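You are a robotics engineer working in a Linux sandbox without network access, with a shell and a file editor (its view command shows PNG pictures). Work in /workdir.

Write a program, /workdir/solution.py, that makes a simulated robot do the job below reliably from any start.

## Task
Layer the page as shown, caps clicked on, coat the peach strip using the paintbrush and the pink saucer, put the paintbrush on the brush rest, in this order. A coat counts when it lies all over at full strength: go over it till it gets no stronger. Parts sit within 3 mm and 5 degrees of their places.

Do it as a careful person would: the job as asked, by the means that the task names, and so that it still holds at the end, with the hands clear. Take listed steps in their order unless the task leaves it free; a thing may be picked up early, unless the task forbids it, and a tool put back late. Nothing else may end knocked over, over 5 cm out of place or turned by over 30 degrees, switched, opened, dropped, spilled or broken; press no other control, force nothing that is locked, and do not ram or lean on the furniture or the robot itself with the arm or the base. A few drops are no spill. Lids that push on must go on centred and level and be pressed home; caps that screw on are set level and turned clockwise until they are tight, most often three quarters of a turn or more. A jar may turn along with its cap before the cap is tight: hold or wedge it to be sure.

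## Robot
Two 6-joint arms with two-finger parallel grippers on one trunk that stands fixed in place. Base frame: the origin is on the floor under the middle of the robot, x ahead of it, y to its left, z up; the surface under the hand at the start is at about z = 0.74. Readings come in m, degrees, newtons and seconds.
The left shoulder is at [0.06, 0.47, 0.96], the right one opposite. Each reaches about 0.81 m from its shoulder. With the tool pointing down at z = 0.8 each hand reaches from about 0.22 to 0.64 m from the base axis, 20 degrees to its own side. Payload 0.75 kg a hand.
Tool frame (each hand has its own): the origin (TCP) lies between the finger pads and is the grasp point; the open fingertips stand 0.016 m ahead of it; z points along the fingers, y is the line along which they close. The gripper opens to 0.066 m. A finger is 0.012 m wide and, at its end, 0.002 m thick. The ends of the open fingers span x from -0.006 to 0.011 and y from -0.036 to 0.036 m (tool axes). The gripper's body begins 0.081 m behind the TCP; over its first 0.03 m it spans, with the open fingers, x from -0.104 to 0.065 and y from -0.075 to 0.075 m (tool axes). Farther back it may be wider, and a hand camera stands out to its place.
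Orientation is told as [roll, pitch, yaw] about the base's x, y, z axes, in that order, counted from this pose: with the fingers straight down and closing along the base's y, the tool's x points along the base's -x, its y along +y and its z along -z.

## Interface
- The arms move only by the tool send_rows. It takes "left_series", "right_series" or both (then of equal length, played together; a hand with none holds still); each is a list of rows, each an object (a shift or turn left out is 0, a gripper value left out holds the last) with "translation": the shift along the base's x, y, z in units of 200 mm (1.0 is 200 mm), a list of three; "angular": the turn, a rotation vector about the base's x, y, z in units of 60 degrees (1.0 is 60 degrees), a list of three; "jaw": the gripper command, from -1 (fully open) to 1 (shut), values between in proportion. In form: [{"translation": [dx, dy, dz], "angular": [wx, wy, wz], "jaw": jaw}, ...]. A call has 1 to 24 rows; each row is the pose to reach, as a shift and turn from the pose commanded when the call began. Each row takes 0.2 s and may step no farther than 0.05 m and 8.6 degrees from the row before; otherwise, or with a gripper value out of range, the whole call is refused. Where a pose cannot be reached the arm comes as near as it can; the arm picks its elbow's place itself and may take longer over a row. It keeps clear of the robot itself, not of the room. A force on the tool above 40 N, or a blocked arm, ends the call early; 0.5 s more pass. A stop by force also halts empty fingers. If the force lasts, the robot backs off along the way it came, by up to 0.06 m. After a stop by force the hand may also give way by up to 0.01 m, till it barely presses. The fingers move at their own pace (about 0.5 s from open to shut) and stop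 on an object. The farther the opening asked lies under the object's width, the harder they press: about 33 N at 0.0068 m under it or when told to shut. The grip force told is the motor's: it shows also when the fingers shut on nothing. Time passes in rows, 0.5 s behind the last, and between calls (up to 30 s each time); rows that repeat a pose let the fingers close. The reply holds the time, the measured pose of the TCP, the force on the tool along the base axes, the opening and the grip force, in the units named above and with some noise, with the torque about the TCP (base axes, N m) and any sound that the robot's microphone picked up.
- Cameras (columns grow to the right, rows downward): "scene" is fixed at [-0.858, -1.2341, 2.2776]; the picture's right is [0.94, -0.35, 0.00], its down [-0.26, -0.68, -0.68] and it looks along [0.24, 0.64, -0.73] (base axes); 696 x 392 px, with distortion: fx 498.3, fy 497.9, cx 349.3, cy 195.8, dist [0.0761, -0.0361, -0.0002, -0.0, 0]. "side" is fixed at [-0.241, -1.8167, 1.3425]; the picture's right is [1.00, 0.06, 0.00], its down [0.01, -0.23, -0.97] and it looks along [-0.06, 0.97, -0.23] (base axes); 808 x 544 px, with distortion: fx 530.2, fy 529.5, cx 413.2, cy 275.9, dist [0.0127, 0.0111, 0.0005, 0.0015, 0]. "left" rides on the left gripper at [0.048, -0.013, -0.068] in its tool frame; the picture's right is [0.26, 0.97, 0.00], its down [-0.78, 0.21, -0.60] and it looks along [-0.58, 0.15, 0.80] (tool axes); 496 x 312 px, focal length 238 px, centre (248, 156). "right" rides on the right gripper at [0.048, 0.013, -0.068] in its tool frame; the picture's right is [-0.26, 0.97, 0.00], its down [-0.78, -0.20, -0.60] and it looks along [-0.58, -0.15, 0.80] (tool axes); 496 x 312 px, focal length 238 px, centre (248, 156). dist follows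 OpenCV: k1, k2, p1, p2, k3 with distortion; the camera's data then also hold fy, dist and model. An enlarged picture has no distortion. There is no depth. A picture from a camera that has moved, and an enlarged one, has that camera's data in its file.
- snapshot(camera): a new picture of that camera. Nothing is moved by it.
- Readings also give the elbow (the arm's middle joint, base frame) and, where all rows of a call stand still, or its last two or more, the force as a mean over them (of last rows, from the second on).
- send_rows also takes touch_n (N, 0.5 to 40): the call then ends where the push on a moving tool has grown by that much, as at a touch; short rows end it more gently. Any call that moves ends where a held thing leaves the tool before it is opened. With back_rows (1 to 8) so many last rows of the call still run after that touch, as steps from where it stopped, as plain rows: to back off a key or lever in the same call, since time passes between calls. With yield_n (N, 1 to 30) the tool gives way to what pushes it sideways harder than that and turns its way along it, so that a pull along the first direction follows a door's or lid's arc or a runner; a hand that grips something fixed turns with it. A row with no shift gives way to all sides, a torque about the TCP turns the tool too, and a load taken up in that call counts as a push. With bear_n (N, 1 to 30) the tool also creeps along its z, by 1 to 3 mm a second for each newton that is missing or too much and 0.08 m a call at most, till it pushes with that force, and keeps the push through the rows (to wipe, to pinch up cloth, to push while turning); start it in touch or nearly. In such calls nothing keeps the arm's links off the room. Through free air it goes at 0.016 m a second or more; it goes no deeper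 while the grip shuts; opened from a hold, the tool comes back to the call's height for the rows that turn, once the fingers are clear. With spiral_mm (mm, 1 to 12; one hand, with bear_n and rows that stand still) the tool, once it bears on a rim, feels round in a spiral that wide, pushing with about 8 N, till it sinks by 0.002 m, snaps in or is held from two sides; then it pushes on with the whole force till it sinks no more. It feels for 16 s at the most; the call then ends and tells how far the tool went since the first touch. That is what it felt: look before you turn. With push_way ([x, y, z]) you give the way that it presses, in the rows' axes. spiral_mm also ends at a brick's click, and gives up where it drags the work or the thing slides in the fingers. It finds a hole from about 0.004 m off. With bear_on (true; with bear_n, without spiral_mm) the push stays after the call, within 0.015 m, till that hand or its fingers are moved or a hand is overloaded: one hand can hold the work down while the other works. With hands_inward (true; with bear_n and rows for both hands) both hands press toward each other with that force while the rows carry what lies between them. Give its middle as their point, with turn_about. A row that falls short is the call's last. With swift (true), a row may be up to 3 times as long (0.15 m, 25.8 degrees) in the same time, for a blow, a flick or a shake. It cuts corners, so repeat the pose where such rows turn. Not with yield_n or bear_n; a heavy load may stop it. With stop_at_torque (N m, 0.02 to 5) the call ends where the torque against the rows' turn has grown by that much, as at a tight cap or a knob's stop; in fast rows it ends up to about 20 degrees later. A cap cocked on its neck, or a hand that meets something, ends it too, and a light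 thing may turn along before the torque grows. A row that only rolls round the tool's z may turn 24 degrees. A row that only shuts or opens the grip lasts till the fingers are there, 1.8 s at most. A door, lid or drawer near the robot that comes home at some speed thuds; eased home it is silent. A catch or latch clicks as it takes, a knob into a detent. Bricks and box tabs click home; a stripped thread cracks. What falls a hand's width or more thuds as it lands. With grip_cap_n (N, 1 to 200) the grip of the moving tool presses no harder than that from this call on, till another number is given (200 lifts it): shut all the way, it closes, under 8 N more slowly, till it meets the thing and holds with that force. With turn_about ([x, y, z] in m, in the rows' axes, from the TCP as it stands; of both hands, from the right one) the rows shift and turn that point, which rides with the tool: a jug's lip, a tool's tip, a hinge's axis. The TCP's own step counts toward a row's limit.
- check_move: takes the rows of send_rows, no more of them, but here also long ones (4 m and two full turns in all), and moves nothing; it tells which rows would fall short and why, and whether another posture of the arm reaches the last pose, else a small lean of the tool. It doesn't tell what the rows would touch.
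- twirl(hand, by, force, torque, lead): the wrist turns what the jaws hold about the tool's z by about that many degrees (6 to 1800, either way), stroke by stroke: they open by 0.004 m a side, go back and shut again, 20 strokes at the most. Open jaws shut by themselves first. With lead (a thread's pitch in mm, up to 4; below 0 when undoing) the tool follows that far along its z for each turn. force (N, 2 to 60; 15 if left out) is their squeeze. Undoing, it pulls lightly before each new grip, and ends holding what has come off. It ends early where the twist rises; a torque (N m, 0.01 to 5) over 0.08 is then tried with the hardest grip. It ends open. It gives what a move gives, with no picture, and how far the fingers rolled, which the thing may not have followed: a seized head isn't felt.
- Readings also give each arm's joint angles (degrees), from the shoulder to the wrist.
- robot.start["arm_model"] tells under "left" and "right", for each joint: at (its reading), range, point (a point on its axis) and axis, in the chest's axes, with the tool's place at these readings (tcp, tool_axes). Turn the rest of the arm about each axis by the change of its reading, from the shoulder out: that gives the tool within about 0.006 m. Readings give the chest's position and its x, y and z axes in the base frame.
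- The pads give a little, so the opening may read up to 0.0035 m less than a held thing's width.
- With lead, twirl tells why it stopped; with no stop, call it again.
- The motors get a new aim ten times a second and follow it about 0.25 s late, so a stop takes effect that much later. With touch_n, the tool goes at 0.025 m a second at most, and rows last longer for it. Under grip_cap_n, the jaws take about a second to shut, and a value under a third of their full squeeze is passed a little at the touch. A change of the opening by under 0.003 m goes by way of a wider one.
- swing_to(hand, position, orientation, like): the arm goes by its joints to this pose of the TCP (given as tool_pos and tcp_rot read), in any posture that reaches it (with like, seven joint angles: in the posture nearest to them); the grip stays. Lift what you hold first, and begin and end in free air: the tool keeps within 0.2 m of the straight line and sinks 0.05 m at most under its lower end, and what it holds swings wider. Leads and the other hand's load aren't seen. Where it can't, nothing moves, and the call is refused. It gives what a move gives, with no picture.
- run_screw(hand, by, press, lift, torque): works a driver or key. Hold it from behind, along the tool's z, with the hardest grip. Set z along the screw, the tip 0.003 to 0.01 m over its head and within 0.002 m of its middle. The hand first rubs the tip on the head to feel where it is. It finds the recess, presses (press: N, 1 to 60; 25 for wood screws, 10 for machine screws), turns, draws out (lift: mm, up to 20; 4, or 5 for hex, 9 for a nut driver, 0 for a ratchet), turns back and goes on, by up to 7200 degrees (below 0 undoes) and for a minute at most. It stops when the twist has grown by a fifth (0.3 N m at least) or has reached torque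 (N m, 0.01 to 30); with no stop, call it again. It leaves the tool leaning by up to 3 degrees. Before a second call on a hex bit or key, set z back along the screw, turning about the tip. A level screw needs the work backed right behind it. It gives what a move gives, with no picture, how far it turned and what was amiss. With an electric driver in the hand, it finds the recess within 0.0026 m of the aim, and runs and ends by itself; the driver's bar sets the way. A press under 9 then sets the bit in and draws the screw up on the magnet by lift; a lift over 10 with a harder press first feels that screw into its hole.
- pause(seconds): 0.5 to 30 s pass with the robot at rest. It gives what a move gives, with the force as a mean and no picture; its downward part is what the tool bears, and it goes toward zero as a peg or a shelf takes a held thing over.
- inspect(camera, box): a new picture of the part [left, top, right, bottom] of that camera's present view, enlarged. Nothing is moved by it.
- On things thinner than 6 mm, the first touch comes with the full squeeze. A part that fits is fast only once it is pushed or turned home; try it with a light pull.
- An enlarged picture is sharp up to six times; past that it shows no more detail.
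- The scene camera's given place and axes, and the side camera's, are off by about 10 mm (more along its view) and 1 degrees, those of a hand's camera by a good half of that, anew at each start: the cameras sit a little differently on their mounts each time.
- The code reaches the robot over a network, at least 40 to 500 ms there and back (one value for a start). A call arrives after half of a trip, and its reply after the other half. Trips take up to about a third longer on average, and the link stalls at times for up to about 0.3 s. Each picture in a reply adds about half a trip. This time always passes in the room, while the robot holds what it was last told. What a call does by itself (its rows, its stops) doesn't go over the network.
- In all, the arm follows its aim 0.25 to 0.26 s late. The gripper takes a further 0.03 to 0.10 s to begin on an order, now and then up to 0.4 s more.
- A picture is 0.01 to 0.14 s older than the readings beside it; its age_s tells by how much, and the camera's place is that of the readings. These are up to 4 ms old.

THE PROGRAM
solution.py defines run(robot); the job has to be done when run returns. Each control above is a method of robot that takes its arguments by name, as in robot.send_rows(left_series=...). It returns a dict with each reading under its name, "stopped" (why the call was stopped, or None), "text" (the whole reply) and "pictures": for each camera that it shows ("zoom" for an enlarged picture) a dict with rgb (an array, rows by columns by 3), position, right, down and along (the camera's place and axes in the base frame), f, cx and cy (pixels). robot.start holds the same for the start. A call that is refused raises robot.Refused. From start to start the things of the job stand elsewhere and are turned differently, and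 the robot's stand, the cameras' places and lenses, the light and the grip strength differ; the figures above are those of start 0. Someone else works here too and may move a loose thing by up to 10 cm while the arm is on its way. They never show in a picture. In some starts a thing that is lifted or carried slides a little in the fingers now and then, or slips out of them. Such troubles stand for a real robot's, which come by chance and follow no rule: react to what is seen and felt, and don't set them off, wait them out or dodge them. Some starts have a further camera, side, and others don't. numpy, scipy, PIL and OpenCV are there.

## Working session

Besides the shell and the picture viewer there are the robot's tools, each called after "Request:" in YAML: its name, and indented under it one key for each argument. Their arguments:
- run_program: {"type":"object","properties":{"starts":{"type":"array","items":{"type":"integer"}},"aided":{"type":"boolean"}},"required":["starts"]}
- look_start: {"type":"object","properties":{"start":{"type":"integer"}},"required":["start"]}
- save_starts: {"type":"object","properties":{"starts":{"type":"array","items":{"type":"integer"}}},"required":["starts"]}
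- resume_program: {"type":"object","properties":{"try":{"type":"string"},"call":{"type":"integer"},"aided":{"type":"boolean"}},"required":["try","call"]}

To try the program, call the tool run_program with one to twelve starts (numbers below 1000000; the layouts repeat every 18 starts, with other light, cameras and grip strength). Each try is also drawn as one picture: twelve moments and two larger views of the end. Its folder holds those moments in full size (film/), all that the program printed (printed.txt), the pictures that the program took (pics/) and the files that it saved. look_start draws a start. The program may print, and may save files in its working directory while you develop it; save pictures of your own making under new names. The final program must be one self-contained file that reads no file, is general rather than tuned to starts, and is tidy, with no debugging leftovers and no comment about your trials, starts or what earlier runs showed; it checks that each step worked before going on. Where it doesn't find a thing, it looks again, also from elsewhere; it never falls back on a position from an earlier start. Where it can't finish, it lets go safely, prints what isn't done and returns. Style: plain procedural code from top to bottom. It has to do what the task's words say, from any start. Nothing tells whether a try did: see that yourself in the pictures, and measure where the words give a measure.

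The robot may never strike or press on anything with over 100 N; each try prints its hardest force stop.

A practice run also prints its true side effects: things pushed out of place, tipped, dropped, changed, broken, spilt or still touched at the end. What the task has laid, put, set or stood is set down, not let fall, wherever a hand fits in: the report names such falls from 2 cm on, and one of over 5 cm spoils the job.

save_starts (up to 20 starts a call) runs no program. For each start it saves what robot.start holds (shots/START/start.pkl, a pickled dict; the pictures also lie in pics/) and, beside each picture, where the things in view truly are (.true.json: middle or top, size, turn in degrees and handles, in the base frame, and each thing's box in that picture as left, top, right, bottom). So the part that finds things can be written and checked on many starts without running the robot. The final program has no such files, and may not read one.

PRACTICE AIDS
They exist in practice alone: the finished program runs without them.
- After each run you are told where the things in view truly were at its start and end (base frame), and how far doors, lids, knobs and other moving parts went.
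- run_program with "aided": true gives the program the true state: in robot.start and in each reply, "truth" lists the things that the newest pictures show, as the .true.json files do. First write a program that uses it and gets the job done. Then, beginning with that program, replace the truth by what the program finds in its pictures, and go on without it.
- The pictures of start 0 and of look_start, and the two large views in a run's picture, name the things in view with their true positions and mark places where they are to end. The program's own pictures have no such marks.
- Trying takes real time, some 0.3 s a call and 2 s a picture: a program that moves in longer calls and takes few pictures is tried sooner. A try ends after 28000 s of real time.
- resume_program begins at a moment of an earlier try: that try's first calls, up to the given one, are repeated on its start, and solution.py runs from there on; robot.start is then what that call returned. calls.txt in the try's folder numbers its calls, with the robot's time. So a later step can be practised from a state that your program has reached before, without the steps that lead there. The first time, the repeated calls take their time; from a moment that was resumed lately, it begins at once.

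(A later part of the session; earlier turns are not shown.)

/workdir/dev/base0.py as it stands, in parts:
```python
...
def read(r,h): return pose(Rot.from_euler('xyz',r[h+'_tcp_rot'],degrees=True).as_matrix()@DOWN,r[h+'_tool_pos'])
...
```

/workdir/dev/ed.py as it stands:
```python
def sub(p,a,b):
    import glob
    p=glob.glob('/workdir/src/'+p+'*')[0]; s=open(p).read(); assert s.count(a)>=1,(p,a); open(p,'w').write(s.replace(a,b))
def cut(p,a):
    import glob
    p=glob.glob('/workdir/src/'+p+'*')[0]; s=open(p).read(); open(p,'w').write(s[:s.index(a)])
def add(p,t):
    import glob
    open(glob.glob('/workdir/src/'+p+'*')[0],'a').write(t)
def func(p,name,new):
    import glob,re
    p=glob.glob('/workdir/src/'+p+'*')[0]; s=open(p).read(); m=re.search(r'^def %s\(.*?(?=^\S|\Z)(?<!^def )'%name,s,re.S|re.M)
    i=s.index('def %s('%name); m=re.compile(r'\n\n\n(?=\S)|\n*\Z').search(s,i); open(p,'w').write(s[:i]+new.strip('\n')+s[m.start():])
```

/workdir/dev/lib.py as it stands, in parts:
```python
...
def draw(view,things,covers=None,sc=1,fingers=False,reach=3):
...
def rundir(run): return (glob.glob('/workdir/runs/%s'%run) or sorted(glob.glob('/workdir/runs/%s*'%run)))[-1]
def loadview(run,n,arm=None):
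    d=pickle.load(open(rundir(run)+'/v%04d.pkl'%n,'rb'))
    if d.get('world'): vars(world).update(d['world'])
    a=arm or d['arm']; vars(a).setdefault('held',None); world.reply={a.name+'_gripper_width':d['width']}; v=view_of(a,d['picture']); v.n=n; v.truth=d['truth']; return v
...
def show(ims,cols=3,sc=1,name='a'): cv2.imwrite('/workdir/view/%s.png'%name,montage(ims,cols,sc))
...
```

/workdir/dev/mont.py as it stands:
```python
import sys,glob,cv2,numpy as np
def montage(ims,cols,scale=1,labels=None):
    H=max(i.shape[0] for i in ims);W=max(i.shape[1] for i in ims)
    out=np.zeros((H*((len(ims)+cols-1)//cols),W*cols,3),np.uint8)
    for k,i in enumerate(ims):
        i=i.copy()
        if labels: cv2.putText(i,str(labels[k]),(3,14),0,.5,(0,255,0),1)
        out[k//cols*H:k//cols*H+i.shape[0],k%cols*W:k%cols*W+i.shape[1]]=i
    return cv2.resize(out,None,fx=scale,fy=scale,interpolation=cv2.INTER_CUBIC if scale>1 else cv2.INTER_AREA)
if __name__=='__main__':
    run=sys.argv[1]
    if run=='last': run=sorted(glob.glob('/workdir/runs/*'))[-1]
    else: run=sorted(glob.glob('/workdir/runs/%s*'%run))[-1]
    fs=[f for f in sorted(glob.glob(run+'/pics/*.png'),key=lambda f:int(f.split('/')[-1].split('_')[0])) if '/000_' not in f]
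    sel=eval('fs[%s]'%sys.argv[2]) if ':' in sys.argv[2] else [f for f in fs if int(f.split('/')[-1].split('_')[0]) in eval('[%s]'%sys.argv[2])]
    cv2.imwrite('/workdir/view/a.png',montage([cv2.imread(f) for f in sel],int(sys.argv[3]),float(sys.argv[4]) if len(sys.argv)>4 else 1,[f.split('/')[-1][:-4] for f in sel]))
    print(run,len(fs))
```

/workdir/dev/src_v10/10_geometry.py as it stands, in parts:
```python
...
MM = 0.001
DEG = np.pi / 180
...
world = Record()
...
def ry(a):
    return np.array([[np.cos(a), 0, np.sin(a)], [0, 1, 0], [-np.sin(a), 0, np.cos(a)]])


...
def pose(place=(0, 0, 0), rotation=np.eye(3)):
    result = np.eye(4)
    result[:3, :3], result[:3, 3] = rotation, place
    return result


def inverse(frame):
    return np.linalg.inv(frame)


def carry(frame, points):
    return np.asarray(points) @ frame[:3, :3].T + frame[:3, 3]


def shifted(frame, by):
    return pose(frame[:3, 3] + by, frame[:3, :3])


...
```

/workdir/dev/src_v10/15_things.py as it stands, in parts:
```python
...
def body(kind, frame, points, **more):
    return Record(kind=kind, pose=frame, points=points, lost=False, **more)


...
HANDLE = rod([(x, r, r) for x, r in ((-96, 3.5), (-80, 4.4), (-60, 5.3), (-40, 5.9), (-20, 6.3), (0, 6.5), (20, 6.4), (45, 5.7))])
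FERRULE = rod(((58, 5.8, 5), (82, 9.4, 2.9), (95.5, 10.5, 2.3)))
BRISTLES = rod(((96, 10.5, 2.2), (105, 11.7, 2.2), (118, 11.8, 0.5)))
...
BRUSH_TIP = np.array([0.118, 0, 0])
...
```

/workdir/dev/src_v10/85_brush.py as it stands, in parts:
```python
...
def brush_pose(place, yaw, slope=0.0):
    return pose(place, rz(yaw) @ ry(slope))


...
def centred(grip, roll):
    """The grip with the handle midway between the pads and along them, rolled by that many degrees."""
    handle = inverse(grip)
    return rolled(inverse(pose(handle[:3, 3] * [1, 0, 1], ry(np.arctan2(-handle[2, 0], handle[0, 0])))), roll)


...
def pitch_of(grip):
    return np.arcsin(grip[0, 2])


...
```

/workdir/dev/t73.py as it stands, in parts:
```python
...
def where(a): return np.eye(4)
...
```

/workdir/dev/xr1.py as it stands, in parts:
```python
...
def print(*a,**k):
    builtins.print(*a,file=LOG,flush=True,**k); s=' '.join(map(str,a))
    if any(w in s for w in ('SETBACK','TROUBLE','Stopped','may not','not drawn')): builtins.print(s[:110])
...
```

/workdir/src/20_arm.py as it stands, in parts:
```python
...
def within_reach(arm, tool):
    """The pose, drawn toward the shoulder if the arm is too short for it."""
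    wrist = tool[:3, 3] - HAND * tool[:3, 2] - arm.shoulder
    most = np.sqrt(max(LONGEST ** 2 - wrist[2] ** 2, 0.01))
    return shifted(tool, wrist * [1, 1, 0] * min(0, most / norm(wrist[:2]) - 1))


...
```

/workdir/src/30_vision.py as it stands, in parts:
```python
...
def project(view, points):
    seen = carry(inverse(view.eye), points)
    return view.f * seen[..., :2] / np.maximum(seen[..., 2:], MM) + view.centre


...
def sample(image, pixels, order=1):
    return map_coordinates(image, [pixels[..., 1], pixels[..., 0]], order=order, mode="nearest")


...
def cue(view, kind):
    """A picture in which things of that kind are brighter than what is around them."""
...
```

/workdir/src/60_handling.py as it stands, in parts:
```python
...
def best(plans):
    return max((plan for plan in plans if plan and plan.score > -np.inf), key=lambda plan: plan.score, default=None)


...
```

View /workdir/view/a.png

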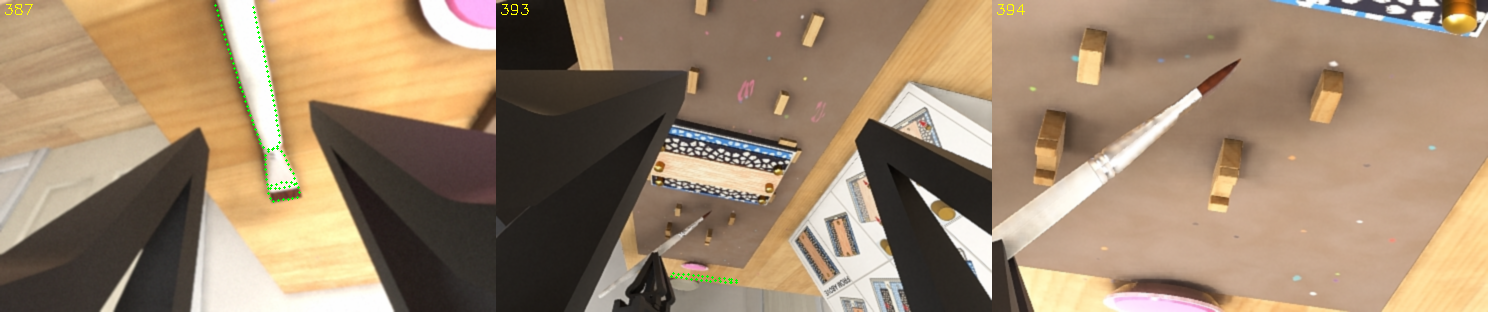

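```bash
cd /workdir/dev; python3 - <<'E'
from ed import *
func('87','rough_grip','''
def rough_grip(view, grip):
    """The grip, slid along the handle and turned between the pads till bristles and handle match the view best."""
    slips = np.array(list(product(range(-20, 21, 2), np.arange(-35, 35.1, 0.5))))
    grips = np.array([shifted(grip, [x * MM, 0, 0]) @ pose(rotation=ry(by * DEG)) for x, by in slips])
    axis = np.outer([40, 50, 70, 80, 90, 98, 102, 106, 110, 125], [MM, 0, 0])
    pixels = project(view, [carry(frame, axis) for frame in where(world.right) @ inverse(grips)])
    bristles = sample(cue(view, "bristles"), pixels).clip(max=np.median(cue(view, "bristles")) + 40)
    handle = sample(cue(view, "handle"), pixels[:, :4])
    return grips[np.argmax(bristles[:, 5:9].mean(1) - bristles[:, [4, 9]].mean(1) + 0.1 * handle.mean(1) - 0.15 * abs(slips[:, 1]))]
''')
E
cat > t76.py <<'E'
exec(open("lib.py").read())
import re as _re
def old(view, grip):
    tool, axis = where(world.right), np.outer([40, 50, 70, 80, 90, 98, 102, 106, 110, 125], [MM, 0, 0]); top=np.median(cue(view, "bristles")[::8, ::8]) + 40
    def match(tried):
        pixels = project(view, carry(tool @ inverse(tried), axis))
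        bristles = sample(cue(view, "bristles"), pixels).clip(max=top)
        return bristles[5:9].mean() - bristles[[4, 9]].mean() + 0.1 * sample(cue(view, "handle"), pixels[:4]).mean()
    return max((shifted(grip, [x * MM, 0, 0]) @ pose(rotation=ry(by * DEG)) for x, by in product(range(-20, 21, 2), np.arange(-15, 15.1, 0.5))), key=match)
k=0
for s in range(100,110):
    run='081_start%d'%s; L=open(rundir(run)+'/log.txt').read(); out=[]
    for n in [int(x) for x in _re.findall(r'\[(\d+)\] (?:SHOWN|SETBACK the paintbrush sits)',L)][:8]:
        v=loadview(run,n); a=world.right; u=centred(a.grip,0)
        T=within_reach(a, brush_pose([0.03, -0.11, 0.06], 20 * DEG, 25 * DEG) @ pose(-BRUSH_TIP) @ u); where=lambda arm:T
        t=time.time(); g=rough_grip(v,u); t=time.time()-t; o=old(v,u)
        out.append('%d:%.1f/%.1f'%(n,(pitch_of(g)-pitch_of(u))/DEG,(pitch_of(o)-pitch_of(u))/DEG))
    print(s,*out,'%.2f'%t)
E
python3 t76.py
```

```text
100 367:2.5/2.5 378:-0.5/-0.5 389:-5.5/-5.5 400:1.5/1.5 411:-6.0/-6.0 430:-1.5/-1.5 440:-1.0/-1.0 451:-5.5/-5.5 0.06
101 381:1.5/3.0 392:1.5/1.5 403:-0.5/-0.5 414:-0.5/-1.0 425:-0.5/-0.5 436:1.0/1.0 447:0.0/-0.5 458:0.5/0.5 0.06
102 325:-3.0/-3.5 342:0.0/0.0 354:0.5/0.5 365:-2.5/-2.5 377:1.0/1.0 388:-3.5/-4.0 400:2.5/2.5 411:2.5/2.5 0.06
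103 392:-17.5/1.0 402:1.0/1.0 412:0.0/0.0 424:1.5/1.5 434:0.0/0.0 446:2.0/2.0 456:-1.0/-1.0 468:0.0/0.0 0.06
104 364:-1.5/-1.5 375:0.5/0.5 386:-4.5/-4.5 397:2.0/2.0 408:-4.0/-4.0 419:1.0/1.5 430:-5.0/-5.0 449:-1.5/-1.5 0.05
105 289:-5.5/-5.5 309:-2.0/-2.0 320:-0.5/-0.5 331:-3.0/-3.0 342:-1.0/-1.0 353:-3.0/-3.0 364:-1.5/-1.5 375:-1.5/-1.5 0.06
106 394:20.0/-12.0 413:-0.5/-0.5 430:2.5/2.5 441:4.0/4.0 452:-5.5/-5.5 463:0.0/0.0 474:-2.5/-2.5 485:1.5/1.5 0.05
107 444:0.0/0.0 461:-2.0/-2.0 472:-0.5/-0.5 483:-3.0/-3.0 494:0.0/0.0 505:-1.5/-1.5 516:-0.5/-0.5 526:-2.0/-2.0 0.05
108 0.05
109 307:1.0/1.0 318:-0.5/-0.5 329:-1.5/-1.5 340:0.5/0.5 351:-1.0/-1.0 362:-1.0/-1.0 372:-3.5/-3.5 383:-1.0/-1.0 0.05
```

```bash
cd /workdir/dev; cat > t77.py <<'E'
exec(open("t76.py").read().split('k=0')[0])
ims=[]
for run,n in (('081_start103',392),('081_start106',394)):
    v=loadview(run,n); a=world.right; u=centred(a.grip,0)
    T=within_reach(a, brush_pose([0.03, -0.11, 0.06], 20 * DEG, 25 * DEG) @ pose(-BRUSH_TIP) @ u); where=lambda arm:T
    for g in (rough_grip(v,u),old(v,u)): ims.append(draw(v,[body('b',T@inverse(g),p) for p in(HANDLE,FERRULE,BRISTLES)]))
    c=cue(v,'bristles'); ims.append(cv2.cvtColor(((c-np.median(c))*3+100).clip(0,255).astype(np.uint8),cv2.COLOR_GRAY2BGR))
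show(ims,3,1)
E
python3 t77.py
```

```text
(no output)
```

View /workdir/view/a.png

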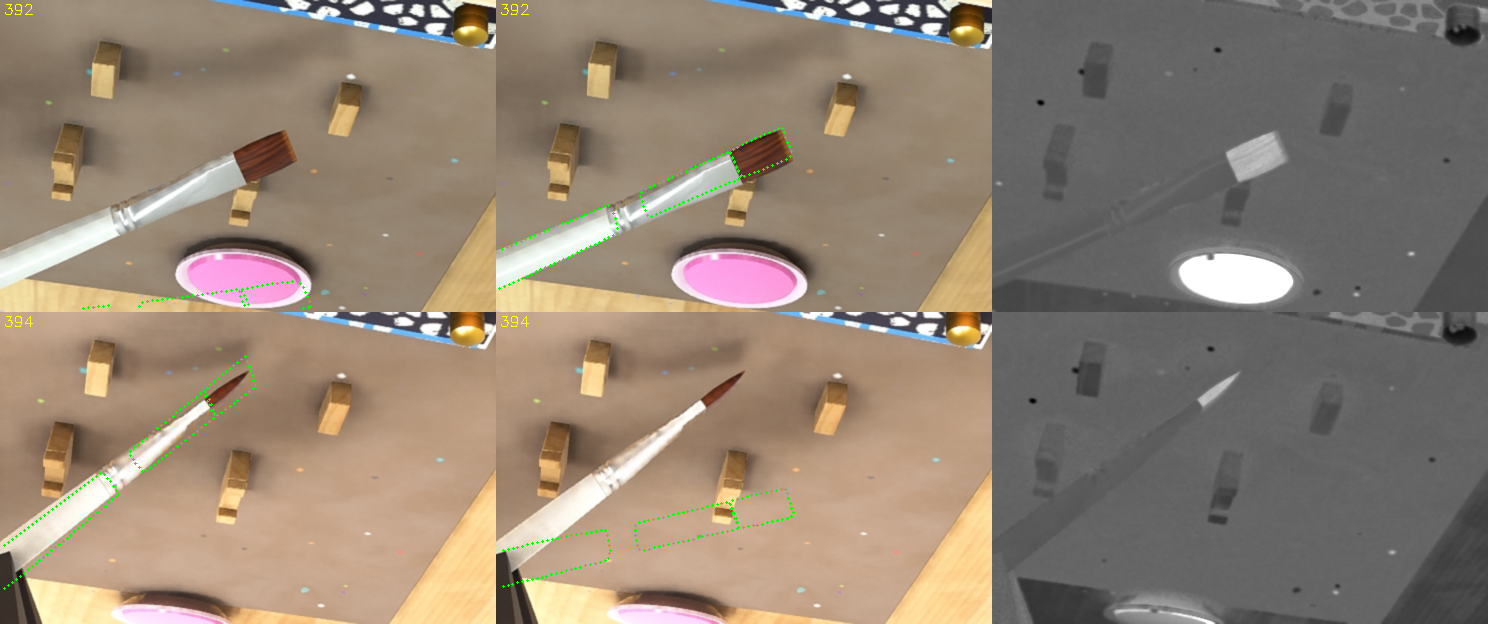

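```bash
cd /workdir/dev; python3 - <<'E'
from ed import *
func('87','rough_grip','''
def rough_grip(view, grip):
    """The grip, slid along the handle and turned between the pads till bristles and handle match the view best."""
    slips = np.array(list(product(range(-20, 21, 2), np.arange(-35, 35.1, 0.5))))
    grips = np.array([shifted(grip, [x * MM, 0, 0]) @ pose(rotation=ry(by * DEG)) for x, by in slips])
    frames, top = where(world.right) @ inverse(grips), np.median(cue(view, "bristles")) + 40

    def seen(kind, xs, zs=0):
        points = np.stack(np.broadcast_arrays(xs, 0, zs), axis=1) * MM
        return sample(cue(view, kind), project(view, [carry(frame, points) for frame in frames]))

    inside, around = seen("bristles", (98, 102, 106, 110)), seen("bristles", (90, 125, 107, 107), (0, 0, -16, 16))
    match = inside.clip(max=top).mean(1) - around.clip(max=top).max(1) + 0.1 * seen("handle", (40, 50, 70, 80)).mean(1)
    return grips[np.argmax(match - 0.15 * abs(slips[:, 1]))]
''')
E
sed -i 's/\[:8\]:/[:14]:/; s/out.append(\(.*\))$/out.append(\1) if abs(pitch_of(g)-pitch_of(o))>1.2*DEG or abs(g-o)[0,3]>.0045 else out.append(".")/; s/range(100,110)/range(100,112)/' t76.py; python3 t76.py
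```

```text
100 . . . . . . . . . . . . 514:-0.5/-2.0 . 0.08
101 . . . . . . 447:0.0/-0.5 . . 0.08
102 . . . . . . . . . . . . 0.08
103 . . . . . . . . . . . . . . 0.09
104 . . . . . . . . . . 481:2.5/3.0 . . . 0.08
105 . . . . . . . . . . . . . . 0.08
106 394:20.0/-12.0 . . 441:0.0/4.0 . . . . . . . . . . 0.08
107 444:1.5/0.0 . . . . . . . . . . . . . 0.08
108 0.08
109 . . . . . . . . . . 415:-1.5/-2.0 . 0.08
110 0.08
111 . . . . . . . . . 590:0.0/-2.5 . . . . 0.07
```

```bash
cd /workdir && cat dev/mk.sh && wc -l src/* && dev/mk.sh && python3 -c "import ast;ast.parse(open('solution.py').read())" && wc solution.py && cat dev/xf.py && cat dev/hooks.py | head -80
```

```text
#!/bin/bash
# mk.sh [experiment] : assemble solution.py
cd /workdir; if [ -z "$1" ]; then cat src/*.py > solution.py; else cat src/*.py dev/hooks.py dev/$1.py > solution.py; fi; python3 -c "import ast;ast.parse(open('solution.py').read())"
  113 src/10_geometry.py
  136 src/15_things.py
  275 src/20_arm.py
  207 src/30_vision.py
  132 src/40_calibration.py
  243 src/50_find.py
  150 src/60_handling.py
  128 src/70_strips.py
  201 src/80_caps.py
  125 src/85_brush.py
  196 src/87_paint.py
   61 src/90_job.py
 1967 total
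 1967 12172 92912 solution.py
def tr(tag,J=None,cam='right',use=False):
    J=DBG.J if J is None else J
    r=world.robot.snapshot(camera=cam); T={t['name']:t for t in r.get('truth',[])}; arm=world.right
    if 'paintbrush' not in T or 'paintbrush bristles' not in T:
        if cam!='left': return tr(tag,J,'scene' if cam=='right' else 'left',use)
        return say('T',tag,'unseen')
    b,h=T['paintbrush'],T['paintbrush bristles']; c=np.array(b['centre'])-J; p=np.array(h['pivot'])-J; W=where(arm)
    x=(p-c)/norm(p-c); y=np.array(h['axis'],float); y-=x*(x@y); y/=norm(y); y*=np.sign(y@W[:3,1])
    B=pose(p-x*.096,np.array([x,y,np.cross(x,y)]).T); I=inverse(W)@B
    say('T',tag,'pivot',(p*1e3).round().astype(int),'bend',h['now'],'slope %.0f'%(-np.arcsin(x[2])/DEG),'pitch %.1f'%(np.arcsin(I[2,0])/DEG),'roll %.0f'%(np.arcsin(I[1,2])/DEG),'err',((p-carry(W@inverse(arm.grip),[.096,0,0]))*1e3).round(1) if arm.held else '')
    if use: arm.grip=inverse(B)@W
    return pose(-BRUSH_TIP)@arm.grip
DBG.J=(.4385,.05,.74)
DBG.deep=1; DBG.most=12
import builtins
LOG=open('log.txt','w'); DBG.short=[]
def print(*a,**k):
    builtins.print(*a,file=LOG,flush=True,**k); s=' '.join(map(str,a))
    if any(w in s for w in ('SETBACK','TROUBLE','Stopped','may not','not drawn')): builtins.print(s[:110])
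_locate2=locate
def locate(views,thing,frame,*a,**k):
    f=_locate(views,thing,frame,*a,**k); who=sys._getframe(1).f_code.co_name
    if who not in('fit_cap','fit_grip') and sys._getframe(2).f_code.co_name not in('find','strip_fits'): say('  loc',who[:12],thing.kind,six(difference(frame,f.pose)),f.count,'%.2f'%f.share,f.seen)
    return f
_fit_grip=fit_grip
def fit_grip(arm,*a):
    g=arm.grip; _fit_grip(arm,*a)
    if arm.held.kind!='brush': say('  grip',arm.held.kind,six(difference(inverse(g),inverse(arm.grip))))
_run2=run
def run(robot):
    J=[t['centre'] for t in robot.start.get('truth',[]) if 'journal' in t['name']]
    if J: DBG.J=(J[0][0],J[0][1],.74); DBG.tr=tr
    _run2(robot)

# ================= debug hooks
import pickle, copy, time, os
import sys,types
_m=types.ModuleType('rec'); _m.Record=Record; Record.__module__='rec'; sys.modules['rec']=_m
np.set_printoptions(precision=4,suppress=True,linewidth=200)
DBG=Record(n=0,calls=0,views=[],truth=None)
class Spy:
    def __init__(s,r): s.r=r; s.start=r.start; s.Refused=r.Refused
    def __getattr__(s,k):
        f=getattr(s.r,k)
        def g(**a):
            r=f(**a); DBG.calls+=1
            if 'truth' in r: DBG.truth=r['truth']
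            if r.get('stopped'): print('  [%d] STOPPED'%DBG.calls,r['stopped'])
            for l in r.get('text','').split('\n'):
                if any(w in l.lower() for w in('sound','heard','click','thud','out of reach')): print('  [%d]'%DBG.calls,l[:200])
            return r
        return g
_view_of=view_of
def view_of(arm,picture):
    v=_view_of(arm,picture); v.n=DBG.calls
    w=copy.deepcopy({k:x for k,x in vars(world).items() if k not in('robot','reply','views')}) if getattr(DBG,'deep',0) else None
    pickle.dump(dict(picture=picture,arm=arm,width=v.width,world=w,truth=DBG.truth),open('v%04d.pkl'%DBG.calls,'wb'))
    return v
_sight=sight
def sight(view,*a,**k):
    e=view.eye.copy(); ok=_sight(view,*a,**k); arm=view.arm
    d=difference(e,arm.sightings[-1][1]) if ok else np.zeros(6); d2=difference(view.eye,arm.sightings[-1][1]) if ok else d
    if getattr(DBG,'loud',0) or (ok and len(arm.sightings)>9 and norm(d[:3])>.0015) or not ok: print('  [%d] sight'%view.n,arm.name,ok,six(d),'left',six(d2))
    return ok
def showcal(arm): print(arm.name,'off',(arm.offsets/DEG).round(2),'sh',arm.shoulder.round(4),'mount',((arm.mount-arm.told_mount)[:3,3]*1e3).round(1),(turn_vector(arm.mount[:3,:3]@arm.told_mount[:3,:3].T)/DEG).round(2))
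def ckpt(name=''):
    print('CKPT',name,DBG.calls); pickle.dump({k:x for k,x in vars(world).items() if k!='robot'},open('ckpt%d.pkl'%DBG.calls,'wb'))
def restore(robot,run,n):
    import glob
    world.sounds=[]; world.failures=[]; vars(world).update(pickle.load(open((glob.glob('/workdir/runs/%s/ckpt%d.pkl'%(run,n)) or glob.glob('/workdir/runs/%s*/ckpt%d.pkl'%(run,n)))[0],'rb'))); world.robot=Spy(robot); DBG.calls=n
def truth(name,cam='scene'):
    r=world.robot.snapshot(camera=cam)
    for t in r.get('truth',[]):
        if name in t['name']: print('   T',t['name'],t.get('centre'),t.get('yaw'),t.get('tilt'),t.get('foot_top_z'),t.get('now',''))
def state(arm,tag=''):
    r=world.reply; T=where(arm); print('  [%d]'%DBG.calls,tag,(T[:3,3]*1e3).round(1),'F',r[arm.name+'_ft_force'],r.get(arm.name+'_mean force'),'w',opening(arm),r[arm.name+'_finger_force'])
def six(d): return np.r_[d[:3]*1e3,d[3:]/DEG].round(1)
def P(T): return (T[:3,3]*1e3).round().astype(int)
def say(*a): print('[%d]'%DBG.calls,*a)
_locate=locate
def locate(views,thing,frame,*a,**k):
    f=_locate(views,thing,frame,*a,**k); who=sys._getframe(1).f_code.co_name
    if who not in('fit_cap',) and not(who=='fit_grip' and (not f.seen or thing.kind!='brush' and a[1]!=20)) and sys._getframe(2).f_code.co_name!='find' or 0: say('  loc',who[:12],thing.kind,six(difference(frame,f.pose)),f.count,'%.2f'%f.share,f.seen)
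    return f
_settle=settle
def settle(arm,*a,**k):
    n=DBG.calls; r=_settle(arm,*a,**k); say('  settle %.1f mm'%(r*1e3),DBG.calls-n); return r
_take=take
def take(plan):
    T=plan.tool; z=T[:3,2]; yaw=bearing(T[:,1])-np.pi/2
    say('TAKE',plan.arm.name,plan.thing.kind,P(plan.thing.pose),'tilt %d'%(tilt(plan.thing.pose)/DEG),'yaw %d pitch %d'%(wrap(yaw)/DEG,np.arcsin(z@rz(yaw)[:,0])/DEG),'w',plan.width,'score %.2f'%plan.score)
    _take(plan); say('  held',opening(plan.arm),six(difference(inverse(plan.thing.pose)@plan.tool,plan.arm.grip)))
_press=press
def press(arm,goal,force):
    z=where(arm)[2,3]-goal[2,3]; _press(arm,goal,force); say('  press',force,'from %.1f'%(z*1e3),'to',((where(arm)-goal)[:3,3]*1e3).round(1),world.reply.get(arm.name+'_mean force'),world.sounds)
_let_go=let_go
def let_go(arm,w): state(arm,'let go'); _let_go(arm,w)
_check_cap=check_cap
def check_cap(cap):
    old=list(world.caps); _check_cap(cap); new=[c for c in world.caps if c not in old]
    say('check',P(cap.pose),'->',[(P(c.pose),round(tilt(c.pose)/DEG),round(bearing(c.pose[:,2])/DEG)) for c in new])
_find=find
def find(thing,views):
    r=_find(thing,views); say('FIND',thing.kind,r,P(thing.pose),round(bearing(thing.pose[:,0])/DEG),round(tilt(thing.pose)/DEG)); return r
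def _si(s,m): Exception.__init__(s,m); say('SETBACK' if isinstance(s,Setback) else 'TROUBLE',m)
Setback.__init__=_si; Trouble.__init__=_si
_keep=keep_trying
def keep_trying(step,*a):
    say('STEP',step.__name__,[x if isinstance(x,int) else P(x.pose) for x in a],'t=%d'%world.reply['clock']); r=_keep(step,*a); world.done=getattr(world,'done',0)+1; ckpt(); return r
DBG.deep=1
_shades=shades
def shades():
    s=_shades(); say('  shades',' '.join('%d/%d'%tuple(r*100) for r in s)); return s
```

```bash
cd /workdir && cat src/87_paint* src/90_job*
```

```text
# ---------------------------------------------------------------- painting

PAINT_TOP, STROKE_END, STROKE_LANES = PAGE_TOP + 3 * LAYER, 0.058, (-13 * MM, 10 * MM)
STROKE_SINKS, STROKE_SWING = np.array([3.5, 12]) * MM, np.array([0.8, 0, 0, 0, 0, 0]) * DEG
PATCHES, FULL_STRENGTH = np.linspace(-0.063, 0.063, 7), 0.75
MOST_ROUNDS, MOST_CREEP = 20, 14 * DEG


def aim_brush(place, grip, yaws, slopes, heights):
    """The best pose of the brush's tip at that place, with the tool's pose as seen from the tip."""
    aims, hold = [], pose(-BRUSH_TIP) @ grip
    points = np.vstack([hand_points(WIDTH["brush"]), carry(inverse(grip), HANDLE)])
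    for yaw, slope in product(yaws, slopes):
        tip = brush_pose(place, yaw * DEG, slope * DEG)
        score = ease(world.right, tip @ hold, points, heights) - abs(yaw - yaws[0]) / 150 - abs(slope - slopes[0]) / 25
        aims.append(Record(score=score, tip=tip, hold=hold))
    return best(aims)


def stroke_ends(grip, heights):
    """The aims of the brush at the far and the near end of the strip; None for one that is out of reach."""
    return [aim_brush([x, 0, PAINT_TOP - STROKE_SINKS.mean()], grip, yaws, (35, 30, 25, 21), heights)
            for x, yaws in ((STROKE_END, (50, 40, 60, 30, 70)), (-STROKE_END, (70, 80, 60, 90, 50)))]


def painting_grips(heights):
    """Deep grips with which the strip is in reach and the brush can be laid on its rest, however the handle gives way.

    The middle of the handle is the firmer hold; its end serves where the strip is too far for that.
    """
    grips = brush_grips((-0.017, -0.076), (50, 45, 38, 30), DEEP)
    for grip, roll in product(grips, (-30, 0, 30)):
        tool = rolled(grip.tool @ pose(rotation=ry(8 * DEG)), roll)
        needs = [stroke_ends(tool, heights)[0], plan_laying(ON_REST, tool, heights)]
        grip.score += sum(need.score if need else -7 for need in needs) / 3 + 30 * grip.x
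    return [grip for grip in grips if grip.score > max(grip.score for grip in grips) - 0.8]


def take_for_painting():
    """Take the brush deep between the fingers. For that it has to lie high: on its rest, or else on the supports."""
    brush = world.brush
    for _ in range(6):
        seek(brush)
        heights, flat = relief(brush), abs(brush.pose[2, 2]) > np.cos(15 * DEG)
        plan = flat and best(rate_grips(brush.pose, painting_grips(heights), heights))
        if plan:
            return take(plan)
        plan = flat and best(rate_grips(brush.pose, carrying_grips(heights), heights))
        if plan:
            take(plan)
            show_brush()
            lay_brush(ON_SUPPORTS)
        else:
            move_brush_aside()
    raise Trouble("the paintbrush can't be gripped for painting")


def watch_page():
    """Bring the left hand to where its camera sees the whole page and what is held beside it."""
    arm = world.left
    post = within_reach(arm, hand_pose([0, 0.24, 0.22], -90 * DEG, 8 * DEG))
    if norm(where(arm)[:3, 3] - post[:3, 3]) > 0.02:
        arm.jaw = WIDEST
        travel(arm, post)


def rough_grip(view, grip):
    """The grip, slid along the handle and turned between the pads till bristles and handle match the view best."""
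    slips = np.array(list(product(range(-20, 21, 2), np.arange(-35, 35.1, 0.5))))
    grips = np.array([shifted(grip, [x * MM, 0, 0]) @ pose(rotation=ry(by * DEG)) for x, by in slips])
    frames, top = where(world.right) @ inverse(grips), np.median(cue(view, "bristles")) + 40

    def seen(kind, xs, zs=0):
        points = np.stack(np.broadcast_arrays(xs, 0, zs), axis=1) * MM
        return sample(cue(view, kind), project(view, [carry(frame, points) for frame in frames]))

    inside, around = seen("bristles", (98, 102, 106, 110)), seen("bristles", (90, 125, 107, 107), (0, 0, -16, 16))
    match = inside.clip(max=top).mean(1) - around.clip(max=top).max(1) + 0.1 * seen("handle", (40, 50, 70, 80)).mean(1)
    return grips[np.argmax(match - 0.15 * abs(slips[:, 1]))]


def show_brush():
    """Let the left camera find how the brush sits in the fingers. Returns whether there is paint on the bristles.

    The handle has six sides, and under load it rolls till two of them lie against the pads.
    """
    arm = world.right
    unrolled = centred(arm.grip, 0)
    travel(arm, within_reach(arm, brush_pose([0.03, -0.11, 0.06], 20 * DEG, 25 * DEG) @ pose(-BRUSH_TIP) @ unrolled))
    watch_page()
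    sight(look(world.left))
    view = look(world.left, carry(where(arm) @ inverse(arm.grip), [0.1, 0, 0]), 0.2)
    unrolled = rough_grip(view, unrolled)
    fit_grip(arm, view, [rolled(unrolled, roll) for roll in (0, -30, 30)], inverse(unrolled) @ pose([unrolled[0, 3], 0, 0]),
             np.array([2 * MM, 1.2 * MM, 1.5 * MM, 3 * DEG, 2 * DEG, 0.7 * DEG]))
    inside = fill(np.zeros(view.fingers.shape, np.uint8), view, carry(world.brush.pose, BRISTLES)) > 0
    arm.grip = centred(arm.grip, 30 * np.clip(round(roll_of(arm.grip) / 30), -1, 1))
    return np.sum(cue(view, "paint")[inside] > 30) > 0.25 * inside.sum()


def shades():
    """How light the coat is against the bare ends of the strip, in patches along either edge."""
    view = look(world.left, [0, 0, PAINT_TOP], 0.26)
    coated, bare = (from_above(view, xs, np.r_[-23:-13, 14:24] * MM, PAINT_TOP)[0][..., 1:].sum(-1)
                    for xs in (np.add.outer(PATCHES, np.arange(-7, 8) * MM).ravel(), np.r_[-97:-78, 79:98] * MM))
    return cv2.resize(coated, (2, len(PATCHES)), interpolation=cv2.INTER_AREA) / np.percentile(bare, 65)


def dip(deeper):
    """Stand the bristles in the paint, and let them soak."""
    arm, saucer = world.right, world.saucer
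    seek(saucer)
    doubt = np.r_[4 * MM, 4 * MM, 0.1 * MM, 0.3 * DEG, 0.3 * DEG, 0.1 * DEG]
    fit = locate([look_at(arm, saucer.pose[:3, 3], 0.21)], saucer, saucer.pose, doubt, 13)
    saucer.pose, saucer.lost = fit.pose, not fit.seen
    seek(saucer)
    pool = carry(saucer.pose, POOL).mean(0)
    yaws = bearing(pool - arm.shoulder) / DEG + np.r_[0:181:20, -20:-180:-20]
    aim = aim_brush(pool - deeper * UP, arm.grip, yaws, (78, 74, 70, 84, 90, 62, 54, 46), relief(world.brush, saucer))
    if not aim:
        raise Setback("the saucer is out of the brush's reach")
    travel(arm, shifted(aim.tip @ aim.hold, 0.02 * UP))
    move(arm, aim.tip @ aim.hold, step=0.006)
    note(world.robot.pause(seconds=3))
    move(arm, shifted(where(arm), HOVER * UP), step=0.012)


def stroke(chosen, deeper):
    """Brush with short strokes up one side of the strip and down the other, from the first chosen patch to the last.

    The brush gives way between the pads as it works, so the hand sinks all the while.
    """
    arm = world.right
    far, near = stroke_ends(arm.grip, relief(world.brush))
    tips, goals = between(near.tip, far.tip, MM, DEG), []
    xs, ys = np.r_[PATCHES, PATCHES[::-1]], np.repeat(STROKE_LANES[::-1], len(PATCHES))
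    first, last = np.flatnonzero(np.r_[chosen[:, 1], chosen[::-1, 0]])[[0, -1]]
    stations = np.arange(first - 1.5, last + 1.5, 0.3).clip(first, last)
    for station, sink in zip(stations, np.linspace(*STROKE_SINKS + deeper, len(stations))):
        x, y = (np.interp(station, range(len(xs)), values) for values in (xs, ys))
        tip = min(tips, key=lambda tip: abs(tip[0, 3] - x))
        goals.append(within_reach(arm, pose([tip[0, 3], y, PAINT_TOP - sink], tip[:3, :3]) @ far.hold))
    travel(arm, shifted(goals[0], 0.02 * UP))
    move(arm, goals[0], step=0.005)
    follow(arm, np.repeat([joints_for(arm, goal) + STROKE_SWING * (-1) ** i for i, goal in enumerate(goals)], 2, axis=0))
    move(arm, shifted(where(arm), HOVER * UP), step=0.012)


def held_well():
    """Whether the brush, which turns between the pads as it works, still sits well enough for a round of strokes."""
    arm = world.right
    return pitch_of(arm.source.grip) - pitch_of(arm.grip) < MOST_CREEP and all(stroke_ends(arm.grip, relief(world.brush)))


def coat_strip():
    """Dip and brush till the coat is dark all along the strip and one more round over all of it leaves it no stronger."""
    idle = 0
    take_for_painting()
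    show_brush()
    before = shades()
    world.bare = before if world.bare is None else world.bare
    while world.rounds < MOST_ROUNDS:
        world.rounds += 1
        if not held_well():
            lay_brush(ON_REST)
            take_for_painting()
            show_brush()
        dip(min(idle, 3) * 2 * MM)
        pale, wet = before / world.bare > FULL_STRENGTH, show_brush()
        if wet and not held_well():
            continue
        if wet:
            stroke(pale if pale.any() else ~pale, min(idle, 3) * 1.5 * MM)
            show_brush()
        now = shades()
        before, idle = now, idle + 1 if (before - now).max() < 0.04 else 0
        if wet and idle and not pale.any():
            return
    print("The coat may not be at full strength everywhere.")


def rest_brush():
    """Lay the brush on its rest, and once or twice more if it rolls off the middle."""
    brush = world.brush
    for _ in range(3):
        if not world.right.held:
            seek(brush)
            if lies_on(brush, ON_REST) and norm((brush.pose - ON_REST)[:2, 3]) < 2.8 * MM:
                return
            take_for_painting()
            show_brush()
        lay_brush(ON_REST)
    if not lies_on(brush, ON_REST):
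        raise Setback("the paintbrush doesn't lie on its rest")


# ---------------------------------------------------------------- the job

def set_up(robot):
    world.robot, world.reply, world.sounds, world.failures = robot, robot.start, [], []
    world.bare, world.rounds = None, 0
    world.left, world.right = make_arm("left", -1), make_arm("right", 1)
    lay_out_board()
    for arm in (world.left, world.right):
        swing(arm, told_joints(arm))


def survey():
    views = calibrate_arm(world.right)
    find(world.brush, views)
    find(world.saucer, views)
    note_caps(views + calibrate_arm(world.left))


def clear_brush():
    seek(world.brush)
    if not lies_on(world.brush, ON_REST):
        move_brush_aside()


def check_page():
    """See that every post has its cap, and cap it anew if not."""
    park(world.right)
    watch_page()
    sight(look(world.left))
    views = {side: look(world.left, [side * POST_X, 0, 0.04], 0.15) for side in (1, -1)}
    for post in filter(lambda post: post.cap, world.posts):
        if not bears_cap(views[np.sign(post.pose[0, 3])], post):
            post.cap.lost, post.cap = True, None
    for post in filter(lambda post: not post.cap, world.posts):
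        cap_post(post)


def withdraw():
    for arm in (world.right, world.left):
        put_back(arm)
        park(arm)


def run(robot):
    set_up(robot)
    steps = [("finding the things", survey), ("getting the paintbrush out of the way", clear_brush)]
    steps += [("laying the %s layer" % kind, lay_layer, level) for level, (kind, _) in enumerate(LAYERS)]
    steps += [("capping post %d" % number, cap_post, post) for number, post in enumerate(world.posts, 1)]
    steps += [("checking the page", check_page), ("coating the peach strip", coat_strip), ("laying the paintbrush on its rest", rest_brush)]
    try:
        while steps:
            keep_trying(*steps[0][1:])
            steps.pop(0)
    except (Trouble, robot.Refused) as trouble:
        print("Stopped: %s. Not done: %s." % (trouble, "; ".join(step[0] for step in steps)))
    try:
        keep_trying(withdraw)
    except (Trouble, robot.Refused) as trouble:
        print("The arms are not drawn back: %s." % trouble)
```

```bash
cd /workdir && dev/mk.sh xf && cp -r src dev/src_v11
```

```text
(no output)
```

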